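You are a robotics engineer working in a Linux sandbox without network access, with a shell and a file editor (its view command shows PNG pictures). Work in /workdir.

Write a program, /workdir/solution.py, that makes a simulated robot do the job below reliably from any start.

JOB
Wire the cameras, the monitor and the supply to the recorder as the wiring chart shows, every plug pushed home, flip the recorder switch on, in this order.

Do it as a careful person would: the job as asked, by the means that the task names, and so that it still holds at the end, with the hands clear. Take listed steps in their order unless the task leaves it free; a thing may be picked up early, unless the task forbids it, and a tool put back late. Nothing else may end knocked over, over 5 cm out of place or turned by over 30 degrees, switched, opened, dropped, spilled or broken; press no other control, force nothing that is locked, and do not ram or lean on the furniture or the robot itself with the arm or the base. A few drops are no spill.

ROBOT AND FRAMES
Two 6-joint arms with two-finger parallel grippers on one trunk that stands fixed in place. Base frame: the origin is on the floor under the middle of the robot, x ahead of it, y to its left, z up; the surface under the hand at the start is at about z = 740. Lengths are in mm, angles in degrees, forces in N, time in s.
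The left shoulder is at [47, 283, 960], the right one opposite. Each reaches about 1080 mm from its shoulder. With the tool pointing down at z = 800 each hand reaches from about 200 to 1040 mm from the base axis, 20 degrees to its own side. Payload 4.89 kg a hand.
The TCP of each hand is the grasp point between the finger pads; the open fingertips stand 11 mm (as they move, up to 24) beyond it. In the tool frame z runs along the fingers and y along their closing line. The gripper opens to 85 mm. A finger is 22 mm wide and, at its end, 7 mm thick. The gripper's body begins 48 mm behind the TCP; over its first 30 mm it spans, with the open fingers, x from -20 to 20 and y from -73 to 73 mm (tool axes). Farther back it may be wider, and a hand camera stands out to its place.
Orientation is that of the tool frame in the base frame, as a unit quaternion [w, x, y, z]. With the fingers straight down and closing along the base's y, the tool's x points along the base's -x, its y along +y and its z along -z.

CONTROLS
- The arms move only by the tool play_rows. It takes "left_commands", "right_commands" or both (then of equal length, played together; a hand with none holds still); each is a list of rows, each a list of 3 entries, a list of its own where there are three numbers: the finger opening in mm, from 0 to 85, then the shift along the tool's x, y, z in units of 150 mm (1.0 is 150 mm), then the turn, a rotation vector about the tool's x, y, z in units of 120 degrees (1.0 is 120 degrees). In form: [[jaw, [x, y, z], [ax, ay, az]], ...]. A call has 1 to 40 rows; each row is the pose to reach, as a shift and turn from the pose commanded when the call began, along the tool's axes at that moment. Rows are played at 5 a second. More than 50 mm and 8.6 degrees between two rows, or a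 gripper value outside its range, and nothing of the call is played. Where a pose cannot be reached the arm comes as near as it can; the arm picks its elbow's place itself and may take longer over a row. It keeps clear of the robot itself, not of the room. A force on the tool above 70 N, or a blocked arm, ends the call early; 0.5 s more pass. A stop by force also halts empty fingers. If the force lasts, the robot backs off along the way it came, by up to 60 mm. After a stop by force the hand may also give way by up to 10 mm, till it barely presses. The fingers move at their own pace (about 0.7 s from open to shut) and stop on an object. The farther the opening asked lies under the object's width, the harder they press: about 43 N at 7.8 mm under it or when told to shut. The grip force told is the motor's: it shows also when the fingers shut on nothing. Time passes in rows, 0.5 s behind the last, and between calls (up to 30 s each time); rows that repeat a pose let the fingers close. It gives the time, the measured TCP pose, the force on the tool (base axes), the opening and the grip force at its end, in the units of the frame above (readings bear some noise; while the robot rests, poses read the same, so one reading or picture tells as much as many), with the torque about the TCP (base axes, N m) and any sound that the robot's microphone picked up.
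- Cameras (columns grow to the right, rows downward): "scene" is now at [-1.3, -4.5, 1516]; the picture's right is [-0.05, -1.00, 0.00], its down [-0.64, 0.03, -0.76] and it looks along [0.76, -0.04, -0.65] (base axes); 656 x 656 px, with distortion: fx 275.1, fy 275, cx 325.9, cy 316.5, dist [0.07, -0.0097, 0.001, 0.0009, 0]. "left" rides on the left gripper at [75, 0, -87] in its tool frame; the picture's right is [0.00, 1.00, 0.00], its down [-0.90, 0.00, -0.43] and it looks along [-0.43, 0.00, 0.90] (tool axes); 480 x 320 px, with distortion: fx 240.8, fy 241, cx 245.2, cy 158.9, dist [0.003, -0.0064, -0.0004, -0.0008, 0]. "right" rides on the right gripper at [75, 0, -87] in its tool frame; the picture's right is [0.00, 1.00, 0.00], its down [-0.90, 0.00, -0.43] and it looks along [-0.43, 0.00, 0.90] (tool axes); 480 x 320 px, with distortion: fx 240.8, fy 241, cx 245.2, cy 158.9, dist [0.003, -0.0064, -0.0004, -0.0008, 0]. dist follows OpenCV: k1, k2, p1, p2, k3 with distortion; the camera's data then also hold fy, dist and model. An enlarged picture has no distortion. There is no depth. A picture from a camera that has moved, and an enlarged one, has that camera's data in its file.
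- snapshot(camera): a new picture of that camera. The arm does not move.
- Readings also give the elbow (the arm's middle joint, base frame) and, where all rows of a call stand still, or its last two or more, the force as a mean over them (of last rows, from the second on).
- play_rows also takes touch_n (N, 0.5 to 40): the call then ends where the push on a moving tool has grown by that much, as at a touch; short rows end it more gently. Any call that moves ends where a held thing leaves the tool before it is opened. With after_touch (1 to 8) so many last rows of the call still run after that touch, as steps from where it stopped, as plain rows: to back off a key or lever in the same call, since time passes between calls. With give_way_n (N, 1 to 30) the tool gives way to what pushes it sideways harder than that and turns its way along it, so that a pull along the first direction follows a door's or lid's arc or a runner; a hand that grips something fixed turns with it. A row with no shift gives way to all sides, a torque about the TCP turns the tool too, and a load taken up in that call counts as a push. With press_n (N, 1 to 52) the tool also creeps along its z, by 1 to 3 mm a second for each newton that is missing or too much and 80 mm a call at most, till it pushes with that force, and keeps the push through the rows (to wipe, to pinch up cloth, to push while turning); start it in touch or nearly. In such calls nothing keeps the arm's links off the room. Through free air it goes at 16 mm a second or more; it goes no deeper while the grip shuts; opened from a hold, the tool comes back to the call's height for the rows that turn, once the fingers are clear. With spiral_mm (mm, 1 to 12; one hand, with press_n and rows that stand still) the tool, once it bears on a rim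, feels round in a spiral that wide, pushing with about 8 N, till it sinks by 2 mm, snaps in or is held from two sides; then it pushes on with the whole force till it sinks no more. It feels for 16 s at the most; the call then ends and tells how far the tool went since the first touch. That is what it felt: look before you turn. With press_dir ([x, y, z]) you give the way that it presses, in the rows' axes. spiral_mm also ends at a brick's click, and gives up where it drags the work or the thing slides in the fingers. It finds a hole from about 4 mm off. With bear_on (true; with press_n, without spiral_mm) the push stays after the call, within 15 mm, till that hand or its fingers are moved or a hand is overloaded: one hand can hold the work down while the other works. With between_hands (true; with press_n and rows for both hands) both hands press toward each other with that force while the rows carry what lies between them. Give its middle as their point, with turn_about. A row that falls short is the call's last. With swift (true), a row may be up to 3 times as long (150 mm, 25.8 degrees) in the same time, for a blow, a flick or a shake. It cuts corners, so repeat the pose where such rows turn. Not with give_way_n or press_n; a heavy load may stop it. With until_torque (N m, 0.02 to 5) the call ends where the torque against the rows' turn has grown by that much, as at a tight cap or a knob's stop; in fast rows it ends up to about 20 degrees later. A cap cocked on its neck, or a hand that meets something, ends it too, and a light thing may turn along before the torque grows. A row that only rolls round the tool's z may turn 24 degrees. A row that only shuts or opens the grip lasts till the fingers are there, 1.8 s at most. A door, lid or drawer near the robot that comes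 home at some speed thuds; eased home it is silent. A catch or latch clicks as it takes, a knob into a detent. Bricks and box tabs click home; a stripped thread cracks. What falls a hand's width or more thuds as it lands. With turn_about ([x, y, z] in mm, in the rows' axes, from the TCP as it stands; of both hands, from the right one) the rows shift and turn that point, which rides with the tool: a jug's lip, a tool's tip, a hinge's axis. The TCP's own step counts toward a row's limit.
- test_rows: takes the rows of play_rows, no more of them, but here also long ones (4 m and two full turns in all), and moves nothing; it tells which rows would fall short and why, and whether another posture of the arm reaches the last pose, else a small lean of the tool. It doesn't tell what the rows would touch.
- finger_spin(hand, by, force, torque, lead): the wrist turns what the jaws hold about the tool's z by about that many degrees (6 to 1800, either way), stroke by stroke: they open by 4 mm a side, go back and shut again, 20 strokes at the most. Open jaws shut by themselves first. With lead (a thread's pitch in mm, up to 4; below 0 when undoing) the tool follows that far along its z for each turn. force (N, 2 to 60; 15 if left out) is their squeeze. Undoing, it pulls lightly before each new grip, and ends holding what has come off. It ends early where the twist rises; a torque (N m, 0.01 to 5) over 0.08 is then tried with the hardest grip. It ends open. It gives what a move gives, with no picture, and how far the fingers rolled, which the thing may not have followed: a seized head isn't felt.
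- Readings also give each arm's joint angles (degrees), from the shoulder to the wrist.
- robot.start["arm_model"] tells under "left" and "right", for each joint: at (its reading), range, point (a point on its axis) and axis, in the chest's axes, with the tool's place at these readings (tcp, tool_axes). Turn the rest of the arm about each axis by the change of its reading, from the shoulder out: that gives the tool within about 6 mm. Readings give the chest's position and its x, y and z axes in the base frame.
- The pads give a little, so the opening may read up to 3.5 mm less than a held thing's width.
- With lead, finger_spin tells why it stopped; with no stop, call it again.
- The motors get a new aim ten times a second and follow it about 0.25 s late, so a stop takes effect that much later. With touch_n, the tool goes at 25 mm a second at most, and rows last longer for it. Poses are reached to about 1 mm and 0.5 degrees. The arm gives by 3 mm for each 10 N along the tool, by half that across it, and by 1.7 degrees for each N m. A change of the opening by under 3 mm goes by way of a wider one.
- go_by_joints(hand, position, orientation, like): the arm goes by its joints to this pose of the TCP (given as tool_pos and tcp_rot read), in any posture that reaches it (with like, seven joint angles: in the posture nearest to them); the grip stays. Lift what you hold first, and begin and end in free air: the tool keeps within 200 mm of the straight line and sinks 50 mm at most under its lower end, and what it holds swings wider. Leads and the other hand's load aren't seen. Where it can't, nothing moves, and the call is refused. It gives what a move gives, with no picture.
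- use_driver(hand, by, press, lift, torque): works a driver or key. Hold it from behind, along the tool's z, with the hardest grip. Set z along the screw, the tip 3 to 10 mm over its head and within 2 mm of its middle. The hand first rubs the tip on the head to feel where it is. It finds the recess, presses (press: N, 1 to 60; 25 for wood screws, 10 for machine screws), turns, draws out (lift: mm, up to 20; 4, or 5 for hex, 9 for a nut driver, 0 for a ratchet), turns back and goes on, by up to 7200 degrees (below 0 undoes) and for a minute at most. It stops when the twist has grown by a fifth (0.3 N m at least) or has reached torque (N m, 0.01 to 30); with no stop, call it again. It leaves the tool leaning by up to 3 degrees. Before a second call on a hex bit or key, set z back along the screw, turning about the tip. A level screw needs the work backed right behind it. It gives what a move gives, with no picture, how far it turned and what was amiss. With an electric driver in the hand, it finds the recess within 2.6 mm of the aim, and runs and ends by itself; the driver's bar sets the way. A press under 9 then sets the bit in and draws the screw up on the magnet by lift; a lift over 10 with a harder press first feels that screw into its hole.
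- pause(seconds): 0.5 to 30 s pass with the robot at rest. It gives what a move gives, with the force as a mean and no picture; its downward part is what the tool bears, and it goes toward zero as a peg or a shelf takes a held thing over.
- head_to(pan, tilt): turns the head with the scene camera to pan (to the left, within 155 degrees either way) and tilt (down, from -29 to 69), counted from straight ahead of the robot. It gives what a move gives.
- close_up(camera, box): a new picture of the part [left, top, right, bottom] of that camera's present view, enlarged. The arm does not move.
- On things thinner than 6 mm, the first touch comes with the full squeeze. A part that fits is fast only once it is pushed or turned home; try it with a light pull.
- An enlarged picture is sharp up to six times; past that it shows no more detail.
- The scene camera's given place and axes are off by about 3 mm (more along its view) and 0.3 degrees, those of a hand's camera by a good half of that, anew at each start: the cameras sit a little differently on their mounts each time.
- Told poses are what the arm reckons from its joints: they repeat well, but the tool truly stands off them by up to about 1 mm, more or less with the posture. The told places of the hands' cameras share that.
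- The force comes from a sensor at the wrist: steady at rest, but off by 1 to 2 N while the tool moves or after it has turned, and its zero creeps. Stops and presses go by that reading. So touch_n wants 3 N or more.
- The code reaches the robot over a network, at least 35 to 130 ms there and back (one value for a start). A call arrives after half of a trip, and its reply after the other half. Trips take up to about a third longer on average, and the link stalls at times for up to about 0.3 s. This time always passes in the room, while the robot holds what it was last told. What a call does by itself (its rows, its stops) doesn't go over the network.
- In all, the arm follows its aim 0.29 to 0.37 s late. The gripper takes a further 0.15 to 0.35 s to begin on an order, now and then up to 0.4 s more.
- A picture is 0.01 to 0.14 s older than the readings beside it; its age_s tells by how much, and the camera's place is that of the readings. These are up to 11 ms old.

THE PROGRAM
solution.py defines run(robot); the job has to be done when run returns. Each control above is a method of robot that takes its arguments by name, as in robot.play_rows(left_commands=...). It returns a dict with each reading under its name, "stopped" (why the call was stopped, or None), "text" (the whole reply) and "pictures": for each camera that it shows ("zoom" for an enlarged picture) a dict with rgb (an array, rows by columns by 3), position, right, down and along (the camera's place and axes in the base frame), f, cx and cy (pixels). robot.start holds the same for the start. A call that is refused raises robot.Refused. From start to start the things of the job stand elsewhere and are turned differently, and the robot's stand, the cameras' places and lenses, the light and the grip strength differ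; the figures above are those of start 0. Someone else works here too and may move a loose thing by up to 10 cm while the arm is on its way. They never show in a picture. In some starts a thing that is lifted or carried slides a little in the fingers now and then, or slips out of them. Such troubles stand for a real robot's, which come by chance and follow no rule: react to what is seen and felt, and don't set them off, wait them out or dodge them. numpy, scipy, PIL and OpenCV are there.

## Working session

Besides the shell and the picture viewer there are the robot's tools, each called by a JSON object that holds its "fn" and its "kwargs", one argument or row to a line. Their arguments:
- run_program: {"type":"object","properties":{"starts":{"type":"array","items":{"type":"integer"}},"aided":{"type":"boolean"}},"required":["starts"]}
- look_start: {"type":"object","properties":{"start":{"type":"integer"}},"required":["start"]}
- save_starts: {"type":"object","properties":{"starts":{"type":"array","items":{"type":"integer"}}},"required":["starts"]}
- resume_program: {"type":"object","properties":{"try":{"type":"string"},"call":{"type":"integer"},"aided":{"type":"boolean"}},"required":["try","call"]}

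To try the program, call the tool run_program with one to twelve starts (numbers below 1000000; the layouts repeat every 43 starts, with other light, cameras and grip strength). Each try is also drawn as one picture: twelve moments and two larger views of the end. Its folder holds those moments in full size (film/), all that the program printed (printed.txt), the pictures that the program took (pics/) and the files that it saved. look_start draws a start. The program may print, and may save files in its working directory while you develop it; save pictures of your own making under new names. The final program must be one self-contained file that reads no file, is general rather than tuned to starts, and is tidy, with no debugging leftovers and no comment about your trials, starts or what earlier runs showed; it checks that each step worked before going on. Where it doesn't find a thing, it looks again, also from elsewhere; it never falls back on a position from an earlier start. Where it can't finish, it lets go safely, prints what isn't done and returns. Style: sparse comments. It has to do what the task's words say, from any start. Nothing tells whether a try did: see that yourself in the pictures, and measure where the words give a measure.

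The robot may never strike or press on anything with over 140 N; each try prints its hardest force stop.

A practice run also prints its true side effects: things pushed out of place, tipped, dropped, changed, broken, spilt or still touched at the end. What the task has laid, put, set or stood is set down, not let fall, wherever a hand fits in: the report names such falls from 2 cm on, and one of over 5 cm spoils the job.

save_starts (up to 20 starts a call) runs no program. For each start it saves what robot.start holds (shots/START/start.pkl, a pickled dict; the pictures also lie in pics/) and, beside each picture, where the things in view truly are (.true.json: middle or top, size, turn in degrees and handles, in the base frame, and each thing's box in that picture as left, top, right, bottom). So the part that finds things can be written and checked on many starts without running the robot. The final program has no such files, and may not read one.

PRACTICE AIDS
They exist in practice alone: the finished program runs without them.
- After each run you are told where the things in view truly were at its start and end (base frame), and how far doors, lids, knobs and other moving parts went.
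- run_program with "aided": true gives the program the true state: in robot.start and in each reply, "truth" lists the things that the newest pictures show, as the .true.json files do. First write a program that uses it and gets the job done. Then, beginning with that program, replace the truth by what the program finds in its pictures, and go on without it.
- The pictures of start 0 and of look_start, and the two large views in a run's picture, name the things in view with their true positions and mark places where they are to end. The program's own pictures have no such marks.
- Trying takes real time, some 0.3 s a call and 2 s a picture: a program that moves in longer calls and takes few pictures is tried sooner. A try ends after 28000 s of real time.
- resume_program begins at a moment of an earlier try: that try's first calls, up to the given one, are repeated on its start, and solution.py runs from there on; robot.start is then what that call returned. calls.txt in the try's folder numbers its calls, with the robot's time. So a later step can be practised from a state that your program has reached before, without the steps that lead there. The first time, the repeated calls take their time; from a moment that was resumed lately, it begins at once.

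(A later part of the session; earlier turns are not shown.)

View /workdir/tmp/m.png

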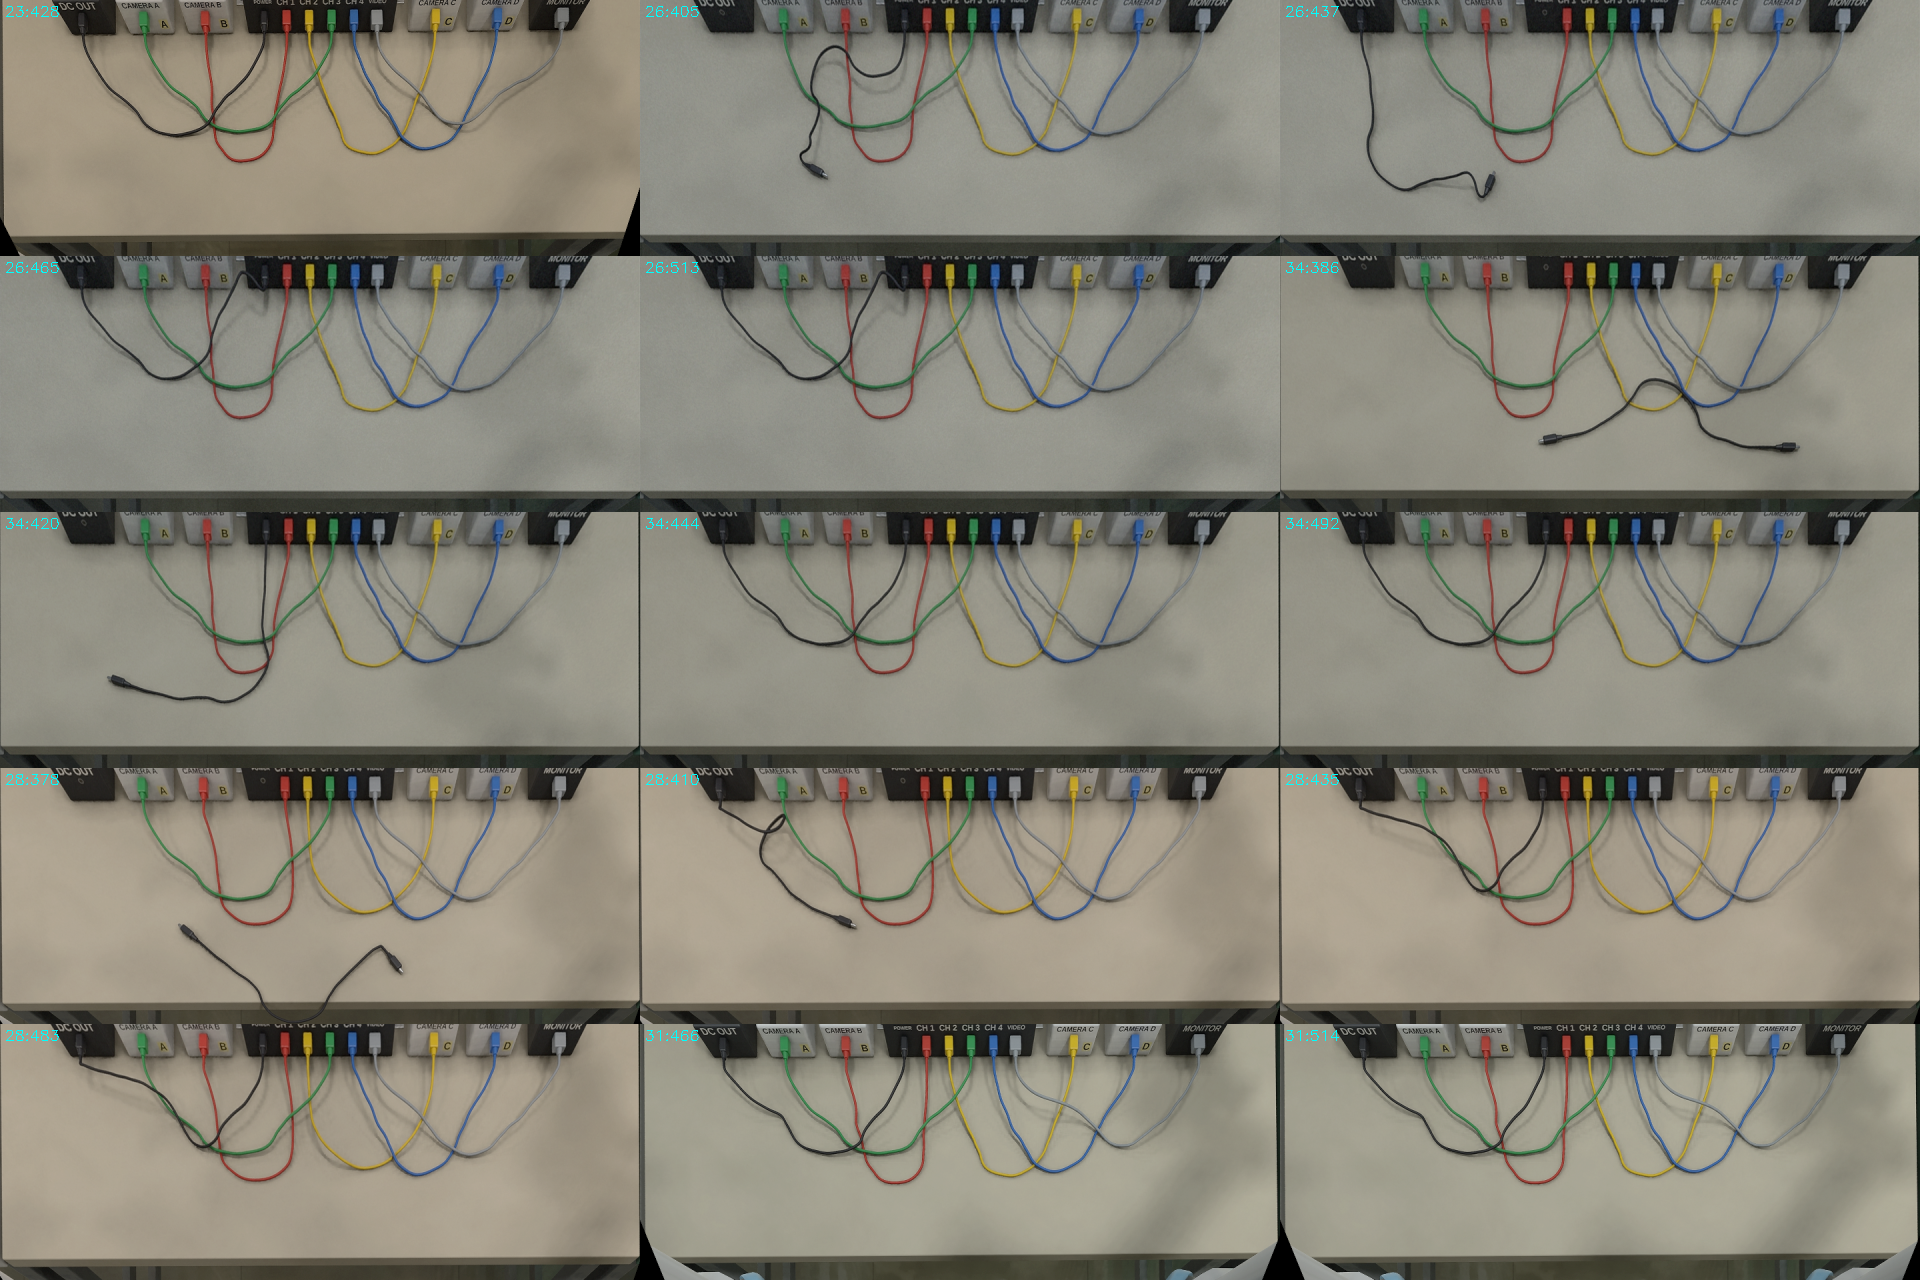

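```bash
cd /workdir && wc -l src/*.py && grep -E "doubtful|seat |out |pressing" runs/018_start34/trace.txt | cut -c1-200 | head -60; cat runs/018_start34/printed.txt | head -30
```

```text
  158 src/a_head.py
  458 src/b_vision.py
  171 src/c_rig.py
  380 src/d_plan.py
  658 src/e_job.py
   37 src/z_dev.py
 1862 total
#23 doubtful []
#59 doubtful []
#85 doubtful []
#115 doubtful []
#140 doubtful []
#175 doubtful []
#200 doubtful []
#225 doubtful [ch4]
#228 seat ch4 [849.3 -149.5 776] [2.7 -0.00 -0.00] 5  [moved [-6.2 0.48 -0.00]]
#228 out 6.2 14.3
#232 doubtful []
#263 doubtful []
#288 doubtful []
#322 doubtful []
#347 doubtful []
#357 doubtful []
#388 doubtful []
#422 doubtful []
#446 doubtful []
#449 seat monitor [855.8 -518.3 776] [-0.03 0.01 -0.00] 64  [moved [0.33 0.41 0.01]]
#449 out -0.33 100
#452 seat camera4 [856.2 -404 776] [-0.55 0.03 0.02] 99  [moved [0.81 -0.55 0.02]]
#452 out -0.81 100
#455 seat camera3 [855.7 -294 776] [-1.1 -0.02 0.10] 83  [moved [0.22 -0.81 -0.00]]
#455 out -0.22 100
#458 seat video [855.4 -189.2 776] [1.3 0.01 0.02] 69  [moved [-0.08 0.05 0.01]]
#458 out 0.08 100
#461 seat ch4 [855.9 -148.8 776] [-0.49 0.02 -0.02] 90  [moved [0.43 -0.32 0.01]]
#461 out -0.43 100
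#464 seat ch3 [855.1 -108.4 776] [0.77 -0.01 -0.07] 72  [moved [-0.39 0.67 0.00]]
#464 out 0.39 100
#467 seat ch2 [856.3 -68.2 776] [1.3 0.00 -0.05] 56  [moved [0.81 1.1 0.01]]
#467 out -0.82 100
#470 seat ch1 [855.5 -28 776] [1.6 0.01 -0.10] 63  [moved [-0.02 1.4 0.01]]
#470 out 0.01 100
#474 seat power [851.9 11.3 776] [-0.51 0.00 -0.00] 55  [moved [0.54 -0.09 -0.00]]
#474 out -0.54 70.1
#477 seat camera2 [851.9 116 776] [0.79 -0.02 -0.05] 100  [moved [0.42 0.16 0.00]]
#477 out -0.42 100
#480 seat camera1 [852 226.2 776] [0.95 -0.01 -0.09] 81  [moved [0.44 0.44 0.00]]
#480 out -0.44 100
#483 seat supply [851.7 336.2 776] [0.31 0.00 -0.00] 66  [moved [-0.05 0.14 0.00]]
#483 out 0.05 59
chart: CH 1 red to camera B, CH 2 yellow to camera C, CH 3 green to camera A, CH 4 blue to camera D
black lead: the hand cannot get at the black plug
all leads are wired and the recorder is on
```

```bash
cd /workdir && cat src/a_head.py src/b_vision.py
```

```text
"""Wires the cameras, the monitor and the supply to the recorder, then switches it on.

Lengths are in mm and angles in degrees. The devices stand in a row; the row frame has its
origin on the table under the middle of the recorder's front, x into the row and y to the left.
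"""
import itertools
from collections import Counter
from functools import partial

import cv2
import numpy as np
from scipy import ndimage
from scipy.spatial.transform import Rotation

TABLE = 740.0
TABLE_DEPTH, TABLE_HALF = 385.0, 590.0
SOCKET_HEIGHT = 36.0
SOCKETS = {"supply": 425.0, "camera1": 315.0, "camera2": 205.0, "power": 100.0, "ch1": 60.0, "ch2": 20.0,
           "ch3": -20.0, "ch4": -60.0, "video": -100.0, "camera3": -205.0, "camera4": -315.0, "monitor": -430.0}
SWITCH = (67.5, -95.0, 69.0)
CAMERAS = ("camera1", "camera2", "camera3", "camera4")  # as they stand, from the left
CHANNELS = ("ch1", "ch2", "ch3", "ch4")
LETTERS = {"A": "..###.. ..#.#.. .##.##. .#...#. .#####. ##...## #.....#",
           "B": "######. ##...## ##...## ######. ##...## ##...## ######.",
           "C": ".#####. ##...## ##..... ##..... ##..... ##...## .#####.",
           "D": "#####.. ##..##. ##...## ##...## ##...## ##..##. #####.."}
# Boxes that the hand must keep out of: x from, x to, y middle, half width, height.
DEVICES = ([(0, 125, 425, 43, 62), (0, 135, 0, 136, 64), (0, 90, -430, 43, 62), (22, 70, -430, 105, 230)]
           + [(0, 90, SOCKETS[c], 43, 62) for c in CAMERAS] + [(5, 85, SOCKETS[c], 38, 135) for c in CAMERAS])
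COLOURS = ("red", "yellow", "green", "blue", "grey", "black")
BODY, RELIEF, CABLE = 13.0, 10.0, 2.3  # half the body's length, the sleeve's length, the cable's radius
LEAD = 480.0  # the cable's length
BODY_MAP = {colour: {"grey": "plain", "black": "dark"}.get(colour, colour) for colour in COLOURS}
SIDE = {"left": 1, "right": -1}
PARKED = np.array([540.0, 530.0, 1000.0])  # the left hand's place out of the scene camera's way
FINGER = 24.0  # from the TCP to the nearly shut fingertips
HAND_CAMERA = np.array([75.0, 0.0, -87.0])
UP = np.array([0.0, 0.0, 1.0])
RING = np.stack([np.cos(np.arange(32) * np.pi / 16), np.sin(np.arange(32) * np.pi / 16)], 1)


class Kind:
    """A type of plug: its body and nose, and the plate of the socket that takes it."""

    def __init__(self, width, height, corner, grip, nose, plate, is_round=False):
        self.width, self.height, self.corner = width, height, corner
        self.grip = grip  # what the gripper reads when it holds the body
        self.nose, self.plate, self.is_round = nose, plate, is_round

    def is_gripped(self, reading):
        return -0.35 < reading - self.grip < (1.5 if self.is_round else 0.7)


NETWORK = Kind(14.0, 13.0, 1.6, 14.45, (13.0, 11.7, 8.0), (13.3, 9.6))
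VIDEO = Kind(20.0, 12.0, 1.6, 20.0, (9.0, 14.0, 4.5), (15.6, 6.1))
BARREL = Kind(12.0, 12.0, 2.5, 11.9, (10.0, 5.5, 5.5), (7.1, 7.1), True)
PLUG_KIND = {colour: {"grey": VIDEO, "black": BARREL}.get(colour, NETWORK) for colour in COLOURS}
SOCKET_KIND = {name: BARREL if name in ("supply", "power") else VIDEO if name in ("video", "monitor") else NETWORK
               for name in SOCKETS}


class Trouble(Exception):
    """A step went wrong in a way that another try may mend."""


# ---------------------------------------------------------------- geometry

def frame(yaw, rise=0.0, roll=0.0):
    """Axes of a thing whose x points along yaw, raised by rise."""
    return Rotation.from_euler("ZYX", [yaw, -rise, roll], degrees=True).as_matrix()


def angles(axes):
    return Rotation.from_matrix(axes).as_euler("ZYX", degrees=True) * [1, -1, 1]


def tool(yaw, pitch, roll=0.0):
    """Tool axes with the fingers down, leaning forward by pitch, the camera behind."""
    return frame(yaw, pitch, roll) @ np.diag([-1.0, 1.0, -1.0])


def tool_angles(axes):
    return angles(axes @ np.diag([-1.0, 1.0, -1.0]))


def heading(yaw):
    return np.array([np.cos(np.radians(yaw)), np.sin(np.radians(yaw)), 0.0])


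def bearing(vector):
    return np.degrees(np.arctan2(vector[..., 1], vector[..., 0]))


def wrap(angle):
    return (angle + 180.0) % 360.0 - 180.0


def grid(*axes):
    return np.stack(np.meshgrid(*axes, indexing="ij"), -1).astype(float)


def span(limit, step):
    return np.arange(-limit, limit + step / 2, step)


def ramp(value, zero, one):
    return np.clip((value - zero) / (one - zero), 0.0, 1.0)


def others(colour):
    return set(COLOURS) - {colour}


def anchor(socket):
    """Where the cable leaves a plug that is in that socket, in the row's axes."""
    return np.array([-2 * BODY - RELIEF, SOCKETS[socket], SOCKET_HEIGHT])


class Row:
    """The pose of the row of devices."""

    def __init__(self, x, y, yaw):
        self.origin, self.yaw, self.axes = np.array([x, y, TABLE]), yaw, frame(yaw)
        self.ahead, self.left = self.axes[:, 0], self.axes[:, 1]

    def to_base(self, points):
        return self.origin + np.asarray(points, float) @ self.axes.T

    def to_row(self, points):
        return (np.asarray(points, float) - self.origin) @ self.axes

    def socket(self, name):
        return self.to_base([0.0, SOCKETS[name], SOCKET_HEIGHT])

    def shifted(self, shift):
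        return Row(*(self.origin + shift)[:2], self.yaw)


class Plug:
    """The pose of a plug: the middle of its body, and axes with x toward the nose."""

    def __init__(self, colour, middle, axes, score=0.0):
        self.colour, self.kind, self.middle, self.axes, self.score = colour, PLUG_KIND[colour], middle, axes, score
        self.yaw, self.rise, self.roll = angles(axes)

    def point(self, along):
        return self.middle + along * self.axes[:, 0]

    def tip(self):
        return self.point(BODY + self.kind.nose[0])

    def out_of(self, position, axes):
        return Plug(self.colour, position + axes @ self.middle, axes @ self.axes, self.score)

    def into(self, position, axes):
        return Plug(self.colour, axes.T @ (self.middle - position), axes.T @ self.axes, self.score)


# ---------------------------------------------------------------- pictures

class View:
    """A picture with its camera, and colour maps that are measured against the table's hue."""

    def __init__(self, picture, table_hue=None):
        self.rgb, self.position = picture["rgb"], np.array(picture["position"], float)
        self.axes = np.array([picture["right"], picture["down"], picture["along"]], float)
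        self.focal = np.array([picture["f"], picture.get("fy", picture["f"])], float)
        self.centre = np.array([picture["cx"], picture["cy"]], float)
        self.dist = picture.get("dist")
        self.size = np.array(self.rgb.shape[1::-1])
        self.table_hue, self.maps = table_hue, {}
        log = np.log(cv2.GaussianBlur(self.rgb.astype(np.float32), (0, 0), 0.7) + 4.0)
        self.light = log.mean(2)
        self.hue = log[..., ::2] - log[..., 1:2]

    def project(self, points):
        local = (np.asarray(points, float) - self.position) @ self.axes.T
        x, y = np.moveaxis(local[..., :2] / np.maximum(local[..., 2:], 1.0), -1, 0)
        if self.dist is not None:
            k1, k2, p1, p2, k3 = self.dist
            r = np.minimum(x * x + y * y, 3.0)
            gain = 1 + r * (k1 + r * (k2 + r * k3))
            x, y = x * gain + 2 * p1 * x * y + p2 * (r + 2 * x * x), y * gain + p1 * (r + 2 * y * y) + 2 * p2 * x * y
        return np.stack([x, y], -1) * self.focal + self.centre

    def shows(self, points, margin=0):
        pixels = self.project(points)
        return np.all((pixels >= margin) & (pixels <= self.size - 1 - margin), -1)

    def scale(self, point):
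        """Pixels to the mm at a point."""
        return self.focal[0] / ((point - self.position) @ self.axes[2])

    def sample(self, image, points, outside=0.0):
        return lookup(image, self.project(points), outside)

    def measure_table_hue(self, points):
        pixels = self.project(points)[self.shows(points)].astype(int)
        hues = self.hue[pixels[:, 1], pixels[:, 0]]
        middle = np.median(hues, 0)
        for _ in range(3):
            near = np.abs(hues - middle).max(1)
            middle = np.median(hues[near <= max(0.05, np.percentile(near, 20))], 0)
        self.table_hue = middle
        return middle

    def colour(self, name):
        """How much each pixel looks like that lead, from 0 to 1; "plain" is grey, black or metal."""
        if not self.maps:
            self.maps = self.colour_maps()
        return self.maps[name]

    def colour_maps(self):
        hue = self.hue - np.float32(self.table_hue)
        strength = np.linalg.norm(hue, axis=2)
        direction = np.degrees(np.arctan2(hue[..., 1], hue[..., 0]))
        maps = {}
        for name, middle, width, least in (("red", 0, 35, 0.2), ("yellow", -82, 28, 0.22),
                                           ("green", -155, 35, 0.16), ("blue", 125, 28, 0.36)):
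            maps[name] = ramp(strength, least, least + 0.2) * ramp(np.abs(wrap(direction - middle)), width + 10, width)
        dull = 1 - np.max(list(maps.values()), 0)
        cool = hue[..., 1] - hue[..., 0]
        reach = int(np.clip(34 * self.scale(self.position + 0.9 * self.range() * self.axes[2]) / 4, 3, 60)) | 1
        small = cv2.resize(self.light, None, fx=0.25, fy=0.25, interpolation=cv2.INTER_AREA)
        ground = cv2.morphologyEx(small, cv2.MORPH_CLOSE, np.ones((reach, reach), np.uint8))
        shade = cv2.resize(ground, tuple(self.size)) - self.light
        plain = ramp(cool, 0.03, 0.15) * ramp(np.abs(wrap(direction - 115)), 75, 55) * dull
        apart = 1 - cv2.dilate(maps["blue"], np.ones((5, 5)))  # the blurred rim of a blue thing looks grey or black
        maps["black"] = ramp(shade + 2 * np.clip(cool, -0.2, 0.15), 0.6, 0.95) * dull * apart
        maps["grey"] = ramp(cool, 0.07, 0.2) * plain * ramp(shade, 0.95, 0.7) * apart
        maps["plain"] = plain
        maps["any"] = np.max([image for image in maps.values()], 0)
        maps["dark"] = np.clip(1.25 * (1 - np.exp(-shade)), 0, 1)
        return {name: image.astype(np.float32) for name, image in maps.items()}

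    def range(self):
        return (self.position[2] - TABLE) / max(-self.axes[2, 2], 0.5)


def lookup(image, pixels, outside=0.0):
    values = ndimage.map_coordinates(image, [pixels[..., 1].ravel(), pixels[..., 0].ravel()], order=1, cval=outside)
    return values.reshape(pixels.shape[:-1])


def find_row(view):
    """Matches the row's pattern of dark and light fronts; gives its pose and the match."""
    points, tones = [], []

    def patch(middle, half, x, z, tone):
        for y in np.linspace(middle - half, middle + half, max(2, int(half / 4.5))):
            for t in (0.0, 0.5, 1.0):
                points.append((x[0] + t * (x[1] - x[0]), y, z[0] + t * (z[1] - z[0])))
                tones.append(tone)

    for middle, half in ((SOCKETS["supply"], 37), (0, 130), (SOCKETS["monitor"], 37)):
        patch(middle, half, (0, 0), (5, 28), -1.0)
        patch(middle, half, (-8, -22), (0, 0), 0.8)
    for name in CAMERAS:
        patch(SOCKETS[name], 36, (0, 0), (5, 28), 0.8)
    patch(30, 100, (25, 100), (62, 62), -1.0)
    for middle in (-150, 150):
        patch(middle, 6, (-5, 15), (0, 0), 0.8)
    points, tones = np.array(points), np.array(tones) - np.mean(tones)

    def best(xs, ys, yaws):
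        places = grid(xs, ys, [TABLE]).reshape(-1, 3)
        results = []
        for yaw in yaws:
            light = view.sample(view.light, places[:, None] + points @ frame(yaw).T, 4.0)
            light -= light.mean(1, keepdims=True)
            match = light @ tones / np.linalg.norm(tones) / (np.linalg.norm(light, axis=1) + 1e-3)
            results.append((match.max(), *places[match.argmax(), :2], yaw))
        return max(results)

    match, x, y, yaw = best(np.arange(600, 1050, 14.0), span(280, 14), span(16, 2))
    for size in (1.0, 0.3):
        match, x, y, yaw = best(x + size * span(14, 2), y + size * span(14, 2), yaw + size * span(2, 0.4))
    return Row(x, y, yaw), match


def socket_outline(kind, grow):
    """Points round a socket's plate, in the row's axes."""
    half = np.array(kind.plate) / 2 + grow
    if kind.is_round:
        turn = np.radians(np.arange(0, 360, 11.25))
        flat = np.stack([np.cos(turn), np.sin(turn)], 1) * half
    else:
        along = np.linspace(-0.85, 0.85, 8)
        flat = np.concatenate([np.stack([along * kind.plate[0] / 2, np.full(8, s * half[1])], 1) for s in (-1, 1)]
                              + [np.stack([np.full(8, s * half[0]), along * kind.plate[1] / 2], 1) for s in (-1, 1)])
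    return np.insert(flat, 0, 0.0, axis=1)


def find_sockets(view, row, names, reach):
    """The level shift of the row that fits these sockets' rims best, and the rims' contrast."""
    def contrast(shifts):
        total = 0.0
        for name in names:
            blur = max(0.0, 1.0 / view.scale(row.socket(name)) - 0.15)
            inner, rim, outer = (
                view.sample(view.light, row.socket(name) + shifts[:, None]
                            + socket_outline(SOCKET_KIND[name], grow) @ row.axes.T)
                for grow in (-0.5 - blur, 0.3, 1.1 + blur))
            edge = rim - inner if name in CAMERAS else rim - (inner + outer) / 2
            if name in CAMERAS:
                edge = np.minimum((edge + outer - inner) / 2, edge + 0.1)
            total = total + np.tanh(edge / 0.4).mean(1)
        return total / len(names)

    shift = np.zeros(3)
    for size, step in ((reach, 0.35), (0.5, 0.1)):
        shifts = shift + grid(span(size * 1.4, step * 1.4), span(size, step), [0]).reshape(-1, 3) @ row.axes.T
        scores = contrast(shifts)
        shift = shifts[scores.argmax()]
    return shift, scores.max()


def find_depth(view, row, names):
    """How far the camera sits off along its view, by the spacing of these sockets. The view is put right."""
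    position, fits = view.position, []
    for depth in span(12, 0.5):
        view.position = position + depth * view.axes[2]
        fits.append((find_sockets(view, row, names, 1.5)[1], depth))
    depth = max(fits)[1]
    view.position = position + depth * view.axes[2]
    return depth


def read_letters(patches):
    """Reads the last dark mark in each patch of light values; every letter occurs once."""
    glyphs = {letter: [float(c == "#") for c in rows.replace(" ", "")] for letter, rows in LETTERS.items()}
    matches = []
    for patch in patches:
        readings = []
        for level in np.interp([0.5, 0.63, 0.75], [0, 1], [patch.min(), np.percentile(patch, 70)]):
            boxes = [box for box in ndimage.find_objects(ndimage.label(patch < level)[0])
                     if 0.3 < len(patch[box]) / len(patch) < 0.95 and patch[box].shape[1] > 0.4 * len(patch[box])]
            for box in sorted(boxes, key=lambda box: box[1].stop)[-1:]:
                mark = cv2.resize(-patch[box], (7, 7), interpolation=cv2.INTER_AREA).ravel()
                readings.append({letter: np.corrcoef(mark, glyph)[0, 1] for letter, glyph in glyphs.items()})
< truncated lines 341-356 >
...bel(view.colour(colour)[:int(bottom)] > 0.5)
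        pixels = np.argwhere(labels == np.bincount(labels.ravel())[1:].argmax() + 1)[:, ::-1] if count else []
        if len(pixels) < 300:
            raise Trouble(f"the chart's {colour} lead is not in view")
        line = np.polyfit(*pixels.T, 1)
        bars.append((pixels[:, 1].mean(), colour, [(x, np.polyval(line, x)) for x in np.percentile(pixels[:, 0], [1, 99])]))
    _, colours, ends = zip(*sorted(bars))
    # On the chart, a bar runs from 0 to 1 and the rows are 1 apart.
    to_picture, _ = cv2.findHomography(grid(range(4), [0, 1])[..., ::-1].reshape(-1, 2), np.reshape(ends, (-1, 2)))
    zones = [grid(n + np.linspace(-0.58, 0.32, 40), np.linspace(1.55, 1.9, 70))[..., ::-1].copy() for n in range(4)]
    return zip(colours, read_letters([lookup(view.light, cv2.perspectiveTransform(zone, to_picture), 5.0)
                                      for zone in zones]))


def sticker(view, row, camera):
    """The light values on a camera's sticker."""
    zone = grid([0], SOCKETS[camera] - np.arange(14, 40.5, 0.5), np.arange(31, 8, -0.5))[0]
    return view.sample(view.light, row.to_base(zone)).T


class Plan:
    """Maps of the leads on the table, put together from some views. Its places are (x, y) in the row's axes."""
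    CELL, HEIGHT = 1.5, 4.5

    def __init__(self, views, row, around=None):
        self.views, self.row, self.rooms = views, row, {}
        low, high = np.array([2 - TABLE_DEPTH, 6 - TABLE_HALF]), np.array([-9, TABLE_HALF - 6])
        if around is not None:
            low, high = np.maximum(low, self.place(around) - 90), np.minimum(high, self.place(around) + 90)
        self.corner = low
        points = row.to_base(grid(*map(np.arange, low, high, [self.CELL] * 2), [self.HEIGHT])[:, :, 0])
        pixels = [view.project(points).astype(np.float32) for view in views]
        best = np.argmin([np.abs(p / view.size - 0.5).max(2) for p, view in zip(pixels, views)], 0)
        self.maps = {colour: np.choose(best, [cv2.remap(view.colour(colour), p, None, cv2.INTER_LINEAR)
                                              for p, view in zip(pixels, views)]) for colour in COLOURS}

    def place(self, point):
        return self.row.to_row(point)[..., :2]

    def at(self, image, places, outside=0.0):
        return lookup(image.T, (np.asarray(places) - self.corner) / self.CELL, outside)

    def room(self, colours, places):
        """The distance from these places to the nearest of those leads, up to 99."""
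        key = frozenset(colours)
        if key not in self.rooms:
            taken = np.zeros(self.maps["red"].shape, bool)
            for colour in colours:
                taken |= ndimage.binary_opening(self.maps[colour] > 0.35, np.ones((2, 2)))
            self.rooms[key] = np.minimum(cv2.distanceTransform(np.uint8(~taken), cv2.DIST_L2, 5), 66) * self.CELL
        return self.at(self.rooms[key], places, 99)

    def front(self, plug):
        """How far ahead that plug's body shows, from 6 mm behind its front."""
        view = min(self.views, key=lambda view: np.abs(view.project(plug.middle) / view.size - 0.5).max())
        points = plug.middle + grid(BODY + span(6, 1), span(4, 2), [6]) @ plug.axes.T
        return view.sample(view.colour(plug.colour), points).mean(1).sum()

    def plugs(self, colour):
        """Plugs of that colour that lie on the table, the best first."""
        kind, image = PLUG_KIND[colour], self.maps[colour]
        blobs = cv2.GaussianBlur(image, (0, 0), 0.3 * kind.width / self.CELL)
        peaks = np.argwhere((blobs == ndimage.maximum_filter(blobs, 9)) & (blobs > 0.4))
        peaks = sorted(peaks, key=lambda p: -blobs[tuple(p)])[:14]
        half, front = kind.width / 2, BODY + (kind.nose[0] if colour in ("grey", "black") else 0)
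        parts = [(grid(span(10, 4), [2 - half, 0, half - 2]), 1.0),
                 (grid([-17, -21, -25, -30, -35], [0]), 0.45),
                 (grid([front + 8, front + 12, front + 17], [-3, 0, 3]), -0.6),
                 (grid([-8, 0, 8], [-half - 6, half + 6]), -0.6),
                 (grid([-26, -32], [-9, 9]), -0.4)]
        points = np.concatenate([p.reshape(-1, 2) for p, _ in parts])
        weights = np.concatenate([np.full(p.size // 2, w / (p.size // 2)) for p, w in parts])
        yaws = np.arange(-180, 180, 6.0)
        turned = np.array([points @ frame(yaw)[:2, :2].T for yaw in yaws])
        found = []
        for peak in peaks:
            places = self.corner + (peak + grid(span(6, 1), span(6, 1)).reshape(-1, 2)) * self.CELL
            scores = self.at(image, places[:, None, None] + turned) @ weights
            i, j = np.unravel_index(scores.argmax(), scores.shape)
            found.append(Plug(colour, self.row.to_base([*places[i], kind.height / 2]), frame(self.row.yaw + yaws[j]),
                              scores[i, j]))
        plugs = []
        for plug in sorted(found, key=lambda p: -p.score):
            if plug.score > 0.6 and all(np.linalg.norm(plug.middle - p.middle) > 14 for p in plugs):
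                plugs.append(plug)
        return plugs

    def follow(self, colour, start, yaw, length):
        """Places along that cable, a step apart, from the start on as far as it shows."""
        others = np.max([image for name, image in self.maps.items() if name != colour], 0)
        likely = np.maximum(cv2.GaussianBlur(self.maps[colour], (0, 0), 0.8), 0.4 * others)
        paths, ways, scores = start[None, None], np.radians([yaw]), np.zeros(1)
        turns = np.radians(span(30, 6))
        for _ in range(int(length / Strand.STEP)):
            ways = (ways[:, None] + turns).ravel()
            parents = np.repeat(np.arange(len(paths)), len(turns))
            ends = paths[parents, -1] + Strand.STEP * np.stack([np.cos(ways), np.sin(ways)], 1)
            scores = (scores[:, None] - 2.5 * turns ** 2).ravel() + self.at(likely, ends)
            order = np.argsort(-scores)
            keys = np.column_stack([ends / 1.5, ways / 0.15]).round()[order]
            keep = order[np.sort(np.unique(keys, axis=0, return_index=True)[1])[:120]]
            paths, ways, scores = np.concatenate([paths[parents[keep]], ends[keep, None]], 1), ways[keep], scores[keep]
        return paths[0, :max(np.cumsum(self.at(likely, paths[0]) - 0.3).argmax() + 1, 3)]

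    def strand(self, plug):
        start = self.place(plug.point(-BODY - RELIEF))
        return Strand(self, plug, self.follow(plug.colour, start, plug.yaw - self.row.yaw + 180, 0.8 * LEAD))


class Strand:
    """A piece of cable from a plug's sleeve on, and the leads that lie across it or across the plug.

    Its bend is 1 where the plug is the left end of a U, and -1 where it is the right end.
    """
    STEP = 6.0

    def __init__(self, plan, plug, places):
        self.places, self.runs = places, self.STEP * np.arange(len(places))
        self.yaws = bearing(-np.gradient(ndimage.gaussian_filter1d(places, 1.0, axis=0, mode="nearest"), axis=0))
        self.bend = np.clip(wrap(np.diff(self.yaws)).sum() / 90, -1, 1)
        runs = np.arange(-2 * BODY - RELIEF - plug.kind.nose[0], self.runs[-1], 1.0)
        fine = np.column_stack([np.interp(runs, np.append(runs[0], self.runs), values)
                                for values in np.vstack([plan.place(plug.tip()), places]).T])
        seen = {name: plan.at(image, fine) for name, image in plan.maps.items()}
        self.seen = np.interp(self.runs, runs, seen[plug.colour])
        self.covers = []
        for name, other in seen.items():
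            labels, count = ndimage.label((other > 0.45) & (other > seen[plug.colour] + 0.2))
            for part in (np.flatnonzero(labels == n + 1) for n in range(count)):
                ring = fine[part[len(part) // 2]] + np.linspace(9, 16, 3)[:, None, None] * RING
                aside = np.linalg.norm(ring[:, :, None] - fine, axis=3).min(2) > 4.5
                if len(part) > 1 and (plan.at(plan.maps[name], ring) * aside).max(1).mean() > 0.4:
                    self.covers.append((runs[part[-1]], name, fine[part[-1]]))

    def under(self, colours, within=LEAD):
        """Those of these leads that lie across it, up to that far behind the sleeve."""
        return {name for run, name, _ in self.covers if name in colours and run < within}


def plug_parts(kind):
    """Corner points of the convex parts of a plug: body, nose, sleeve and the cable's beginning."""
    def tube(ends):
        turn = np.radians(np.arange(0, 360, 22.5))
        return np.concatenate([np.stack([np.full(16, x), r * np.cos(turn), r * np.sin(turn)], 1) for x, r in ends])

    def box(x, width, height):
        return grid([x], [-width / 2, width / 2], [-height / 2, height / 2]).reshape(-1, 3)

    ball = grid(*[[0, 0.4, 1]] * 3).reshape(-1, 3)[1:]
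    ball = np.unique((ball / np.linalg.norm(ball, axis=1, keepdims=True)).round(3), axis=0)
    core = np.array([BODY, kind.width / 2, kind.height / 2]) - kind.corner
    body = (grid(*[[-1, 1]] * 3).reshape(-1, 1, 3) * (core + kind.corner * ball)).reshape(-1, 3)
    length, width, height = kind.nose
    end = BODY + length
    if kind.is_round:
        nose = tube([(BODY, width / 2), (end - 1, width / 2), (end, width / 2 - 1)])
    else:
        nose = np.concatenate([box(BODY, width, height), box(end - 1.3, width, height), box(end, width - 2, height - 2)])
    back = -BODY - RELIEF
    return body, nose, tube([(-BODY, 4.6), (back, 3.1)]), tube([(back, CABLE), (back - 8, CABLE)])


def plug_outline(view, plug):
    """Points of the plug, in its own axes, that lie on its outline, their normals in the picture and their part."""
    parts = plug_parts(plug.kind)
    flat = [view.project(plug.middle + part @ plug.axes.T).astype(np.float32) for part in parts]
    hulls = [cv2.convexHull(f, returnPoints=False)[:, 0] for f in flat]
    pitch = 1.2 * view.scale(plug.middle)
    points, normals, owners = [], [], []
    for n, (part, pixels, hull) in enumerate(zip(parts[:3], flat, hulls)):
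        ring = np.append(hull, hull[0])
        run = np.concatenate([[0], np.cumsum(np.linalg.norm(np.diff(pixels[ring], axis=0), axis=1))])
        others = [flat[m][hulls[m]] for m in range(4) if m != n and (n, m) != (0, 1)]
        for s in np.arange(pitch / 2, run[-1], pitch):
            i = np.searchsorted(run, s) - 1
            t = (s - run[i]) / (run[i + 1] - run[i])
            a, b = ring[i], ring[i + 1]
            along = (pixels[b] - pixels[a]) / (run[i + 1] - run[i])
            normal, pixel = np.array([along[1], -along[0]]), pixels[a] + t * (pixels[b] - pixels[a])
            beyond = tuple(map(float, pixel + 0.6 * pitch * normal))
            if all(cv2.pointPolygonTest(other, beyond, False) < 0 for other in others):
                on_nose = n == 0 and cv2.pointPolygonTest(flat[1][hulls[1]], beyond, False) >= 0
                points.append(part[a] + t * (part[b] - part[a]))
                normals.append(normal)
                owners.append("seam" if on_nose else ("body", "nose", "sleeve")[n])
    return np.array(points), np.array(normals), np.array(owners)


def outline_edges(view, plug, reach):
    """For each outline point: the point, its normal, the pixel of the edge found near it and that edge's strength."""
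    points, normals, owners = plug_outline(view, plug)
    keep = owners != ("seam" if plug.colour == "grey" else "nose")
    points, normals = points[keep], normals[keep]
    pixels = view.project(plug.middle + points @ plug.axes.T)
    scale = view.scale(plug.middle)
    width = max(3, int(1.0 * scale / 0.5))
    steps = span(int(reach * scale) + width * 0.5, 0.5)
    lines = pixels[:, None] + steps[:, None] * normals[:, None]
    profile = lookup(view.colour(BODY_MAP[plug.colour]), lines, np.nan)
    total = np.cumsum(np.nan_to_num(profile), 1)
    drop = (2 * total[:, width:-width] - total[:, :-2 * width] - total[:, 2 * width:]) / width
    steps = steps[width:-width] + 0.25
    best = (drop - 0.15 * (steps / (reach * scale)) ** 2).argmax(1)
    strength = drop[np.arange(len(best)), best]
    edges = pixels + steps[best, None] * normals
    for other in COLOURS[:4]:
        if other != plug.colour:
            strength = strength * (1 - 0.7 * lookup(view.colour(other), edges + 0.8 * scale * normals))
    strength[np.isnan(profile).any(1)] = 0
    return points, normals, edges, np.clip(strength, 0, 1)


def fit_plug(views, plug, spread, first_reach=5):
    """Fits the plug's outline in these views. spread: how far it may be from the guess, along and about its axes.

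    The score of the result is the share of the outline that lies on a clear edge.
    """
    spread = np.array(spread, float)

    def moved(change):
        return Plug(plug.colour, plug.middle + plug.axes @ change[:3],
                    plug.axes @ Rotation.from_rotvec(change[3:], degrees=True).as_matrix())

    def misses(change, found):
        now = moved(change)
        return np.concatenate([((view.project(now.middle + points @ now.axes.T) - targets) * normals).sum(1)
                               / view.scale(now.middle) for view, (points, normals, targets, _) in zip(views, found)])

    change = np.zeros(6)
    for reach in (first_reach, 4, 2.5, 1.5, 1.0, 1.0):
        found = [outline_edges(view, moved(change), reach) for view in views]
        strength = np.concatenate([f[3] for f in found])
        for _ in range(4):
            miss = misses(change, found)
            slopes = np.stack([(misses(change + 0.1 * e, found) - miss) / 0.1 for e in np.eye(6)], 1)
            weight = strength ** 2 / (1 + (miss / (0.3 * reach)) ** 2) ** 2 / (0.5 * max(reach, 1.5)) ** 2
            change -= np.linalg.solve(slopes.T @ (weight[:, None] * slopes) + np.diag(spread ** -2),
                                      slopes.T @ (weight * miss) + change / spread ** 2)
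    result = moved(change)
    result.score = float(np.mean((np.abs(misses(change, found)) < 0.6) & (strength > 0.3)))
    return result


def fit_cable(views, colour, point, yaw):
    """The point and the yaw of the cable that runs near that point, and how clearly it shows."""
    places = point * [1, 1, 0] + grid([0], span(15, 0.75), TABLE + np.arange(CABLE, 36, 1.5)).reshape(-1, 3) @ frame(yaw).T
    pattern = grid(span(12, 3), [-5.5, -1.2, 0, 1.2, 5.5], [0]).reshape(-1, 3)
    weights = np.where(np.abs(pattern[:, 1]) > 3, -0.4 / 18, 1 / 27)
    results = []
    for turn in yaw + span(30, 5):
        points = places[:, None] + pattern @ frame(turn).T
        scores = np.mean([view.sample(view.colour(colour), points) @ weights for view in views], 0)
        scores -= 0.003 * (places[:, 2] - TABLE)
        results.append((scores.max(), tuple(places[scores.argmax()]), turn))
    score, place, yaw = max(results)
    return np.array(place), yaw, score


def filled(views, points):
    """How surely a lead fills these points: it must show there in every view."""
    return ramp(np.min([view.sample(view.colour("any"), points) for view in views], 0), 0.3, 0.6)
```

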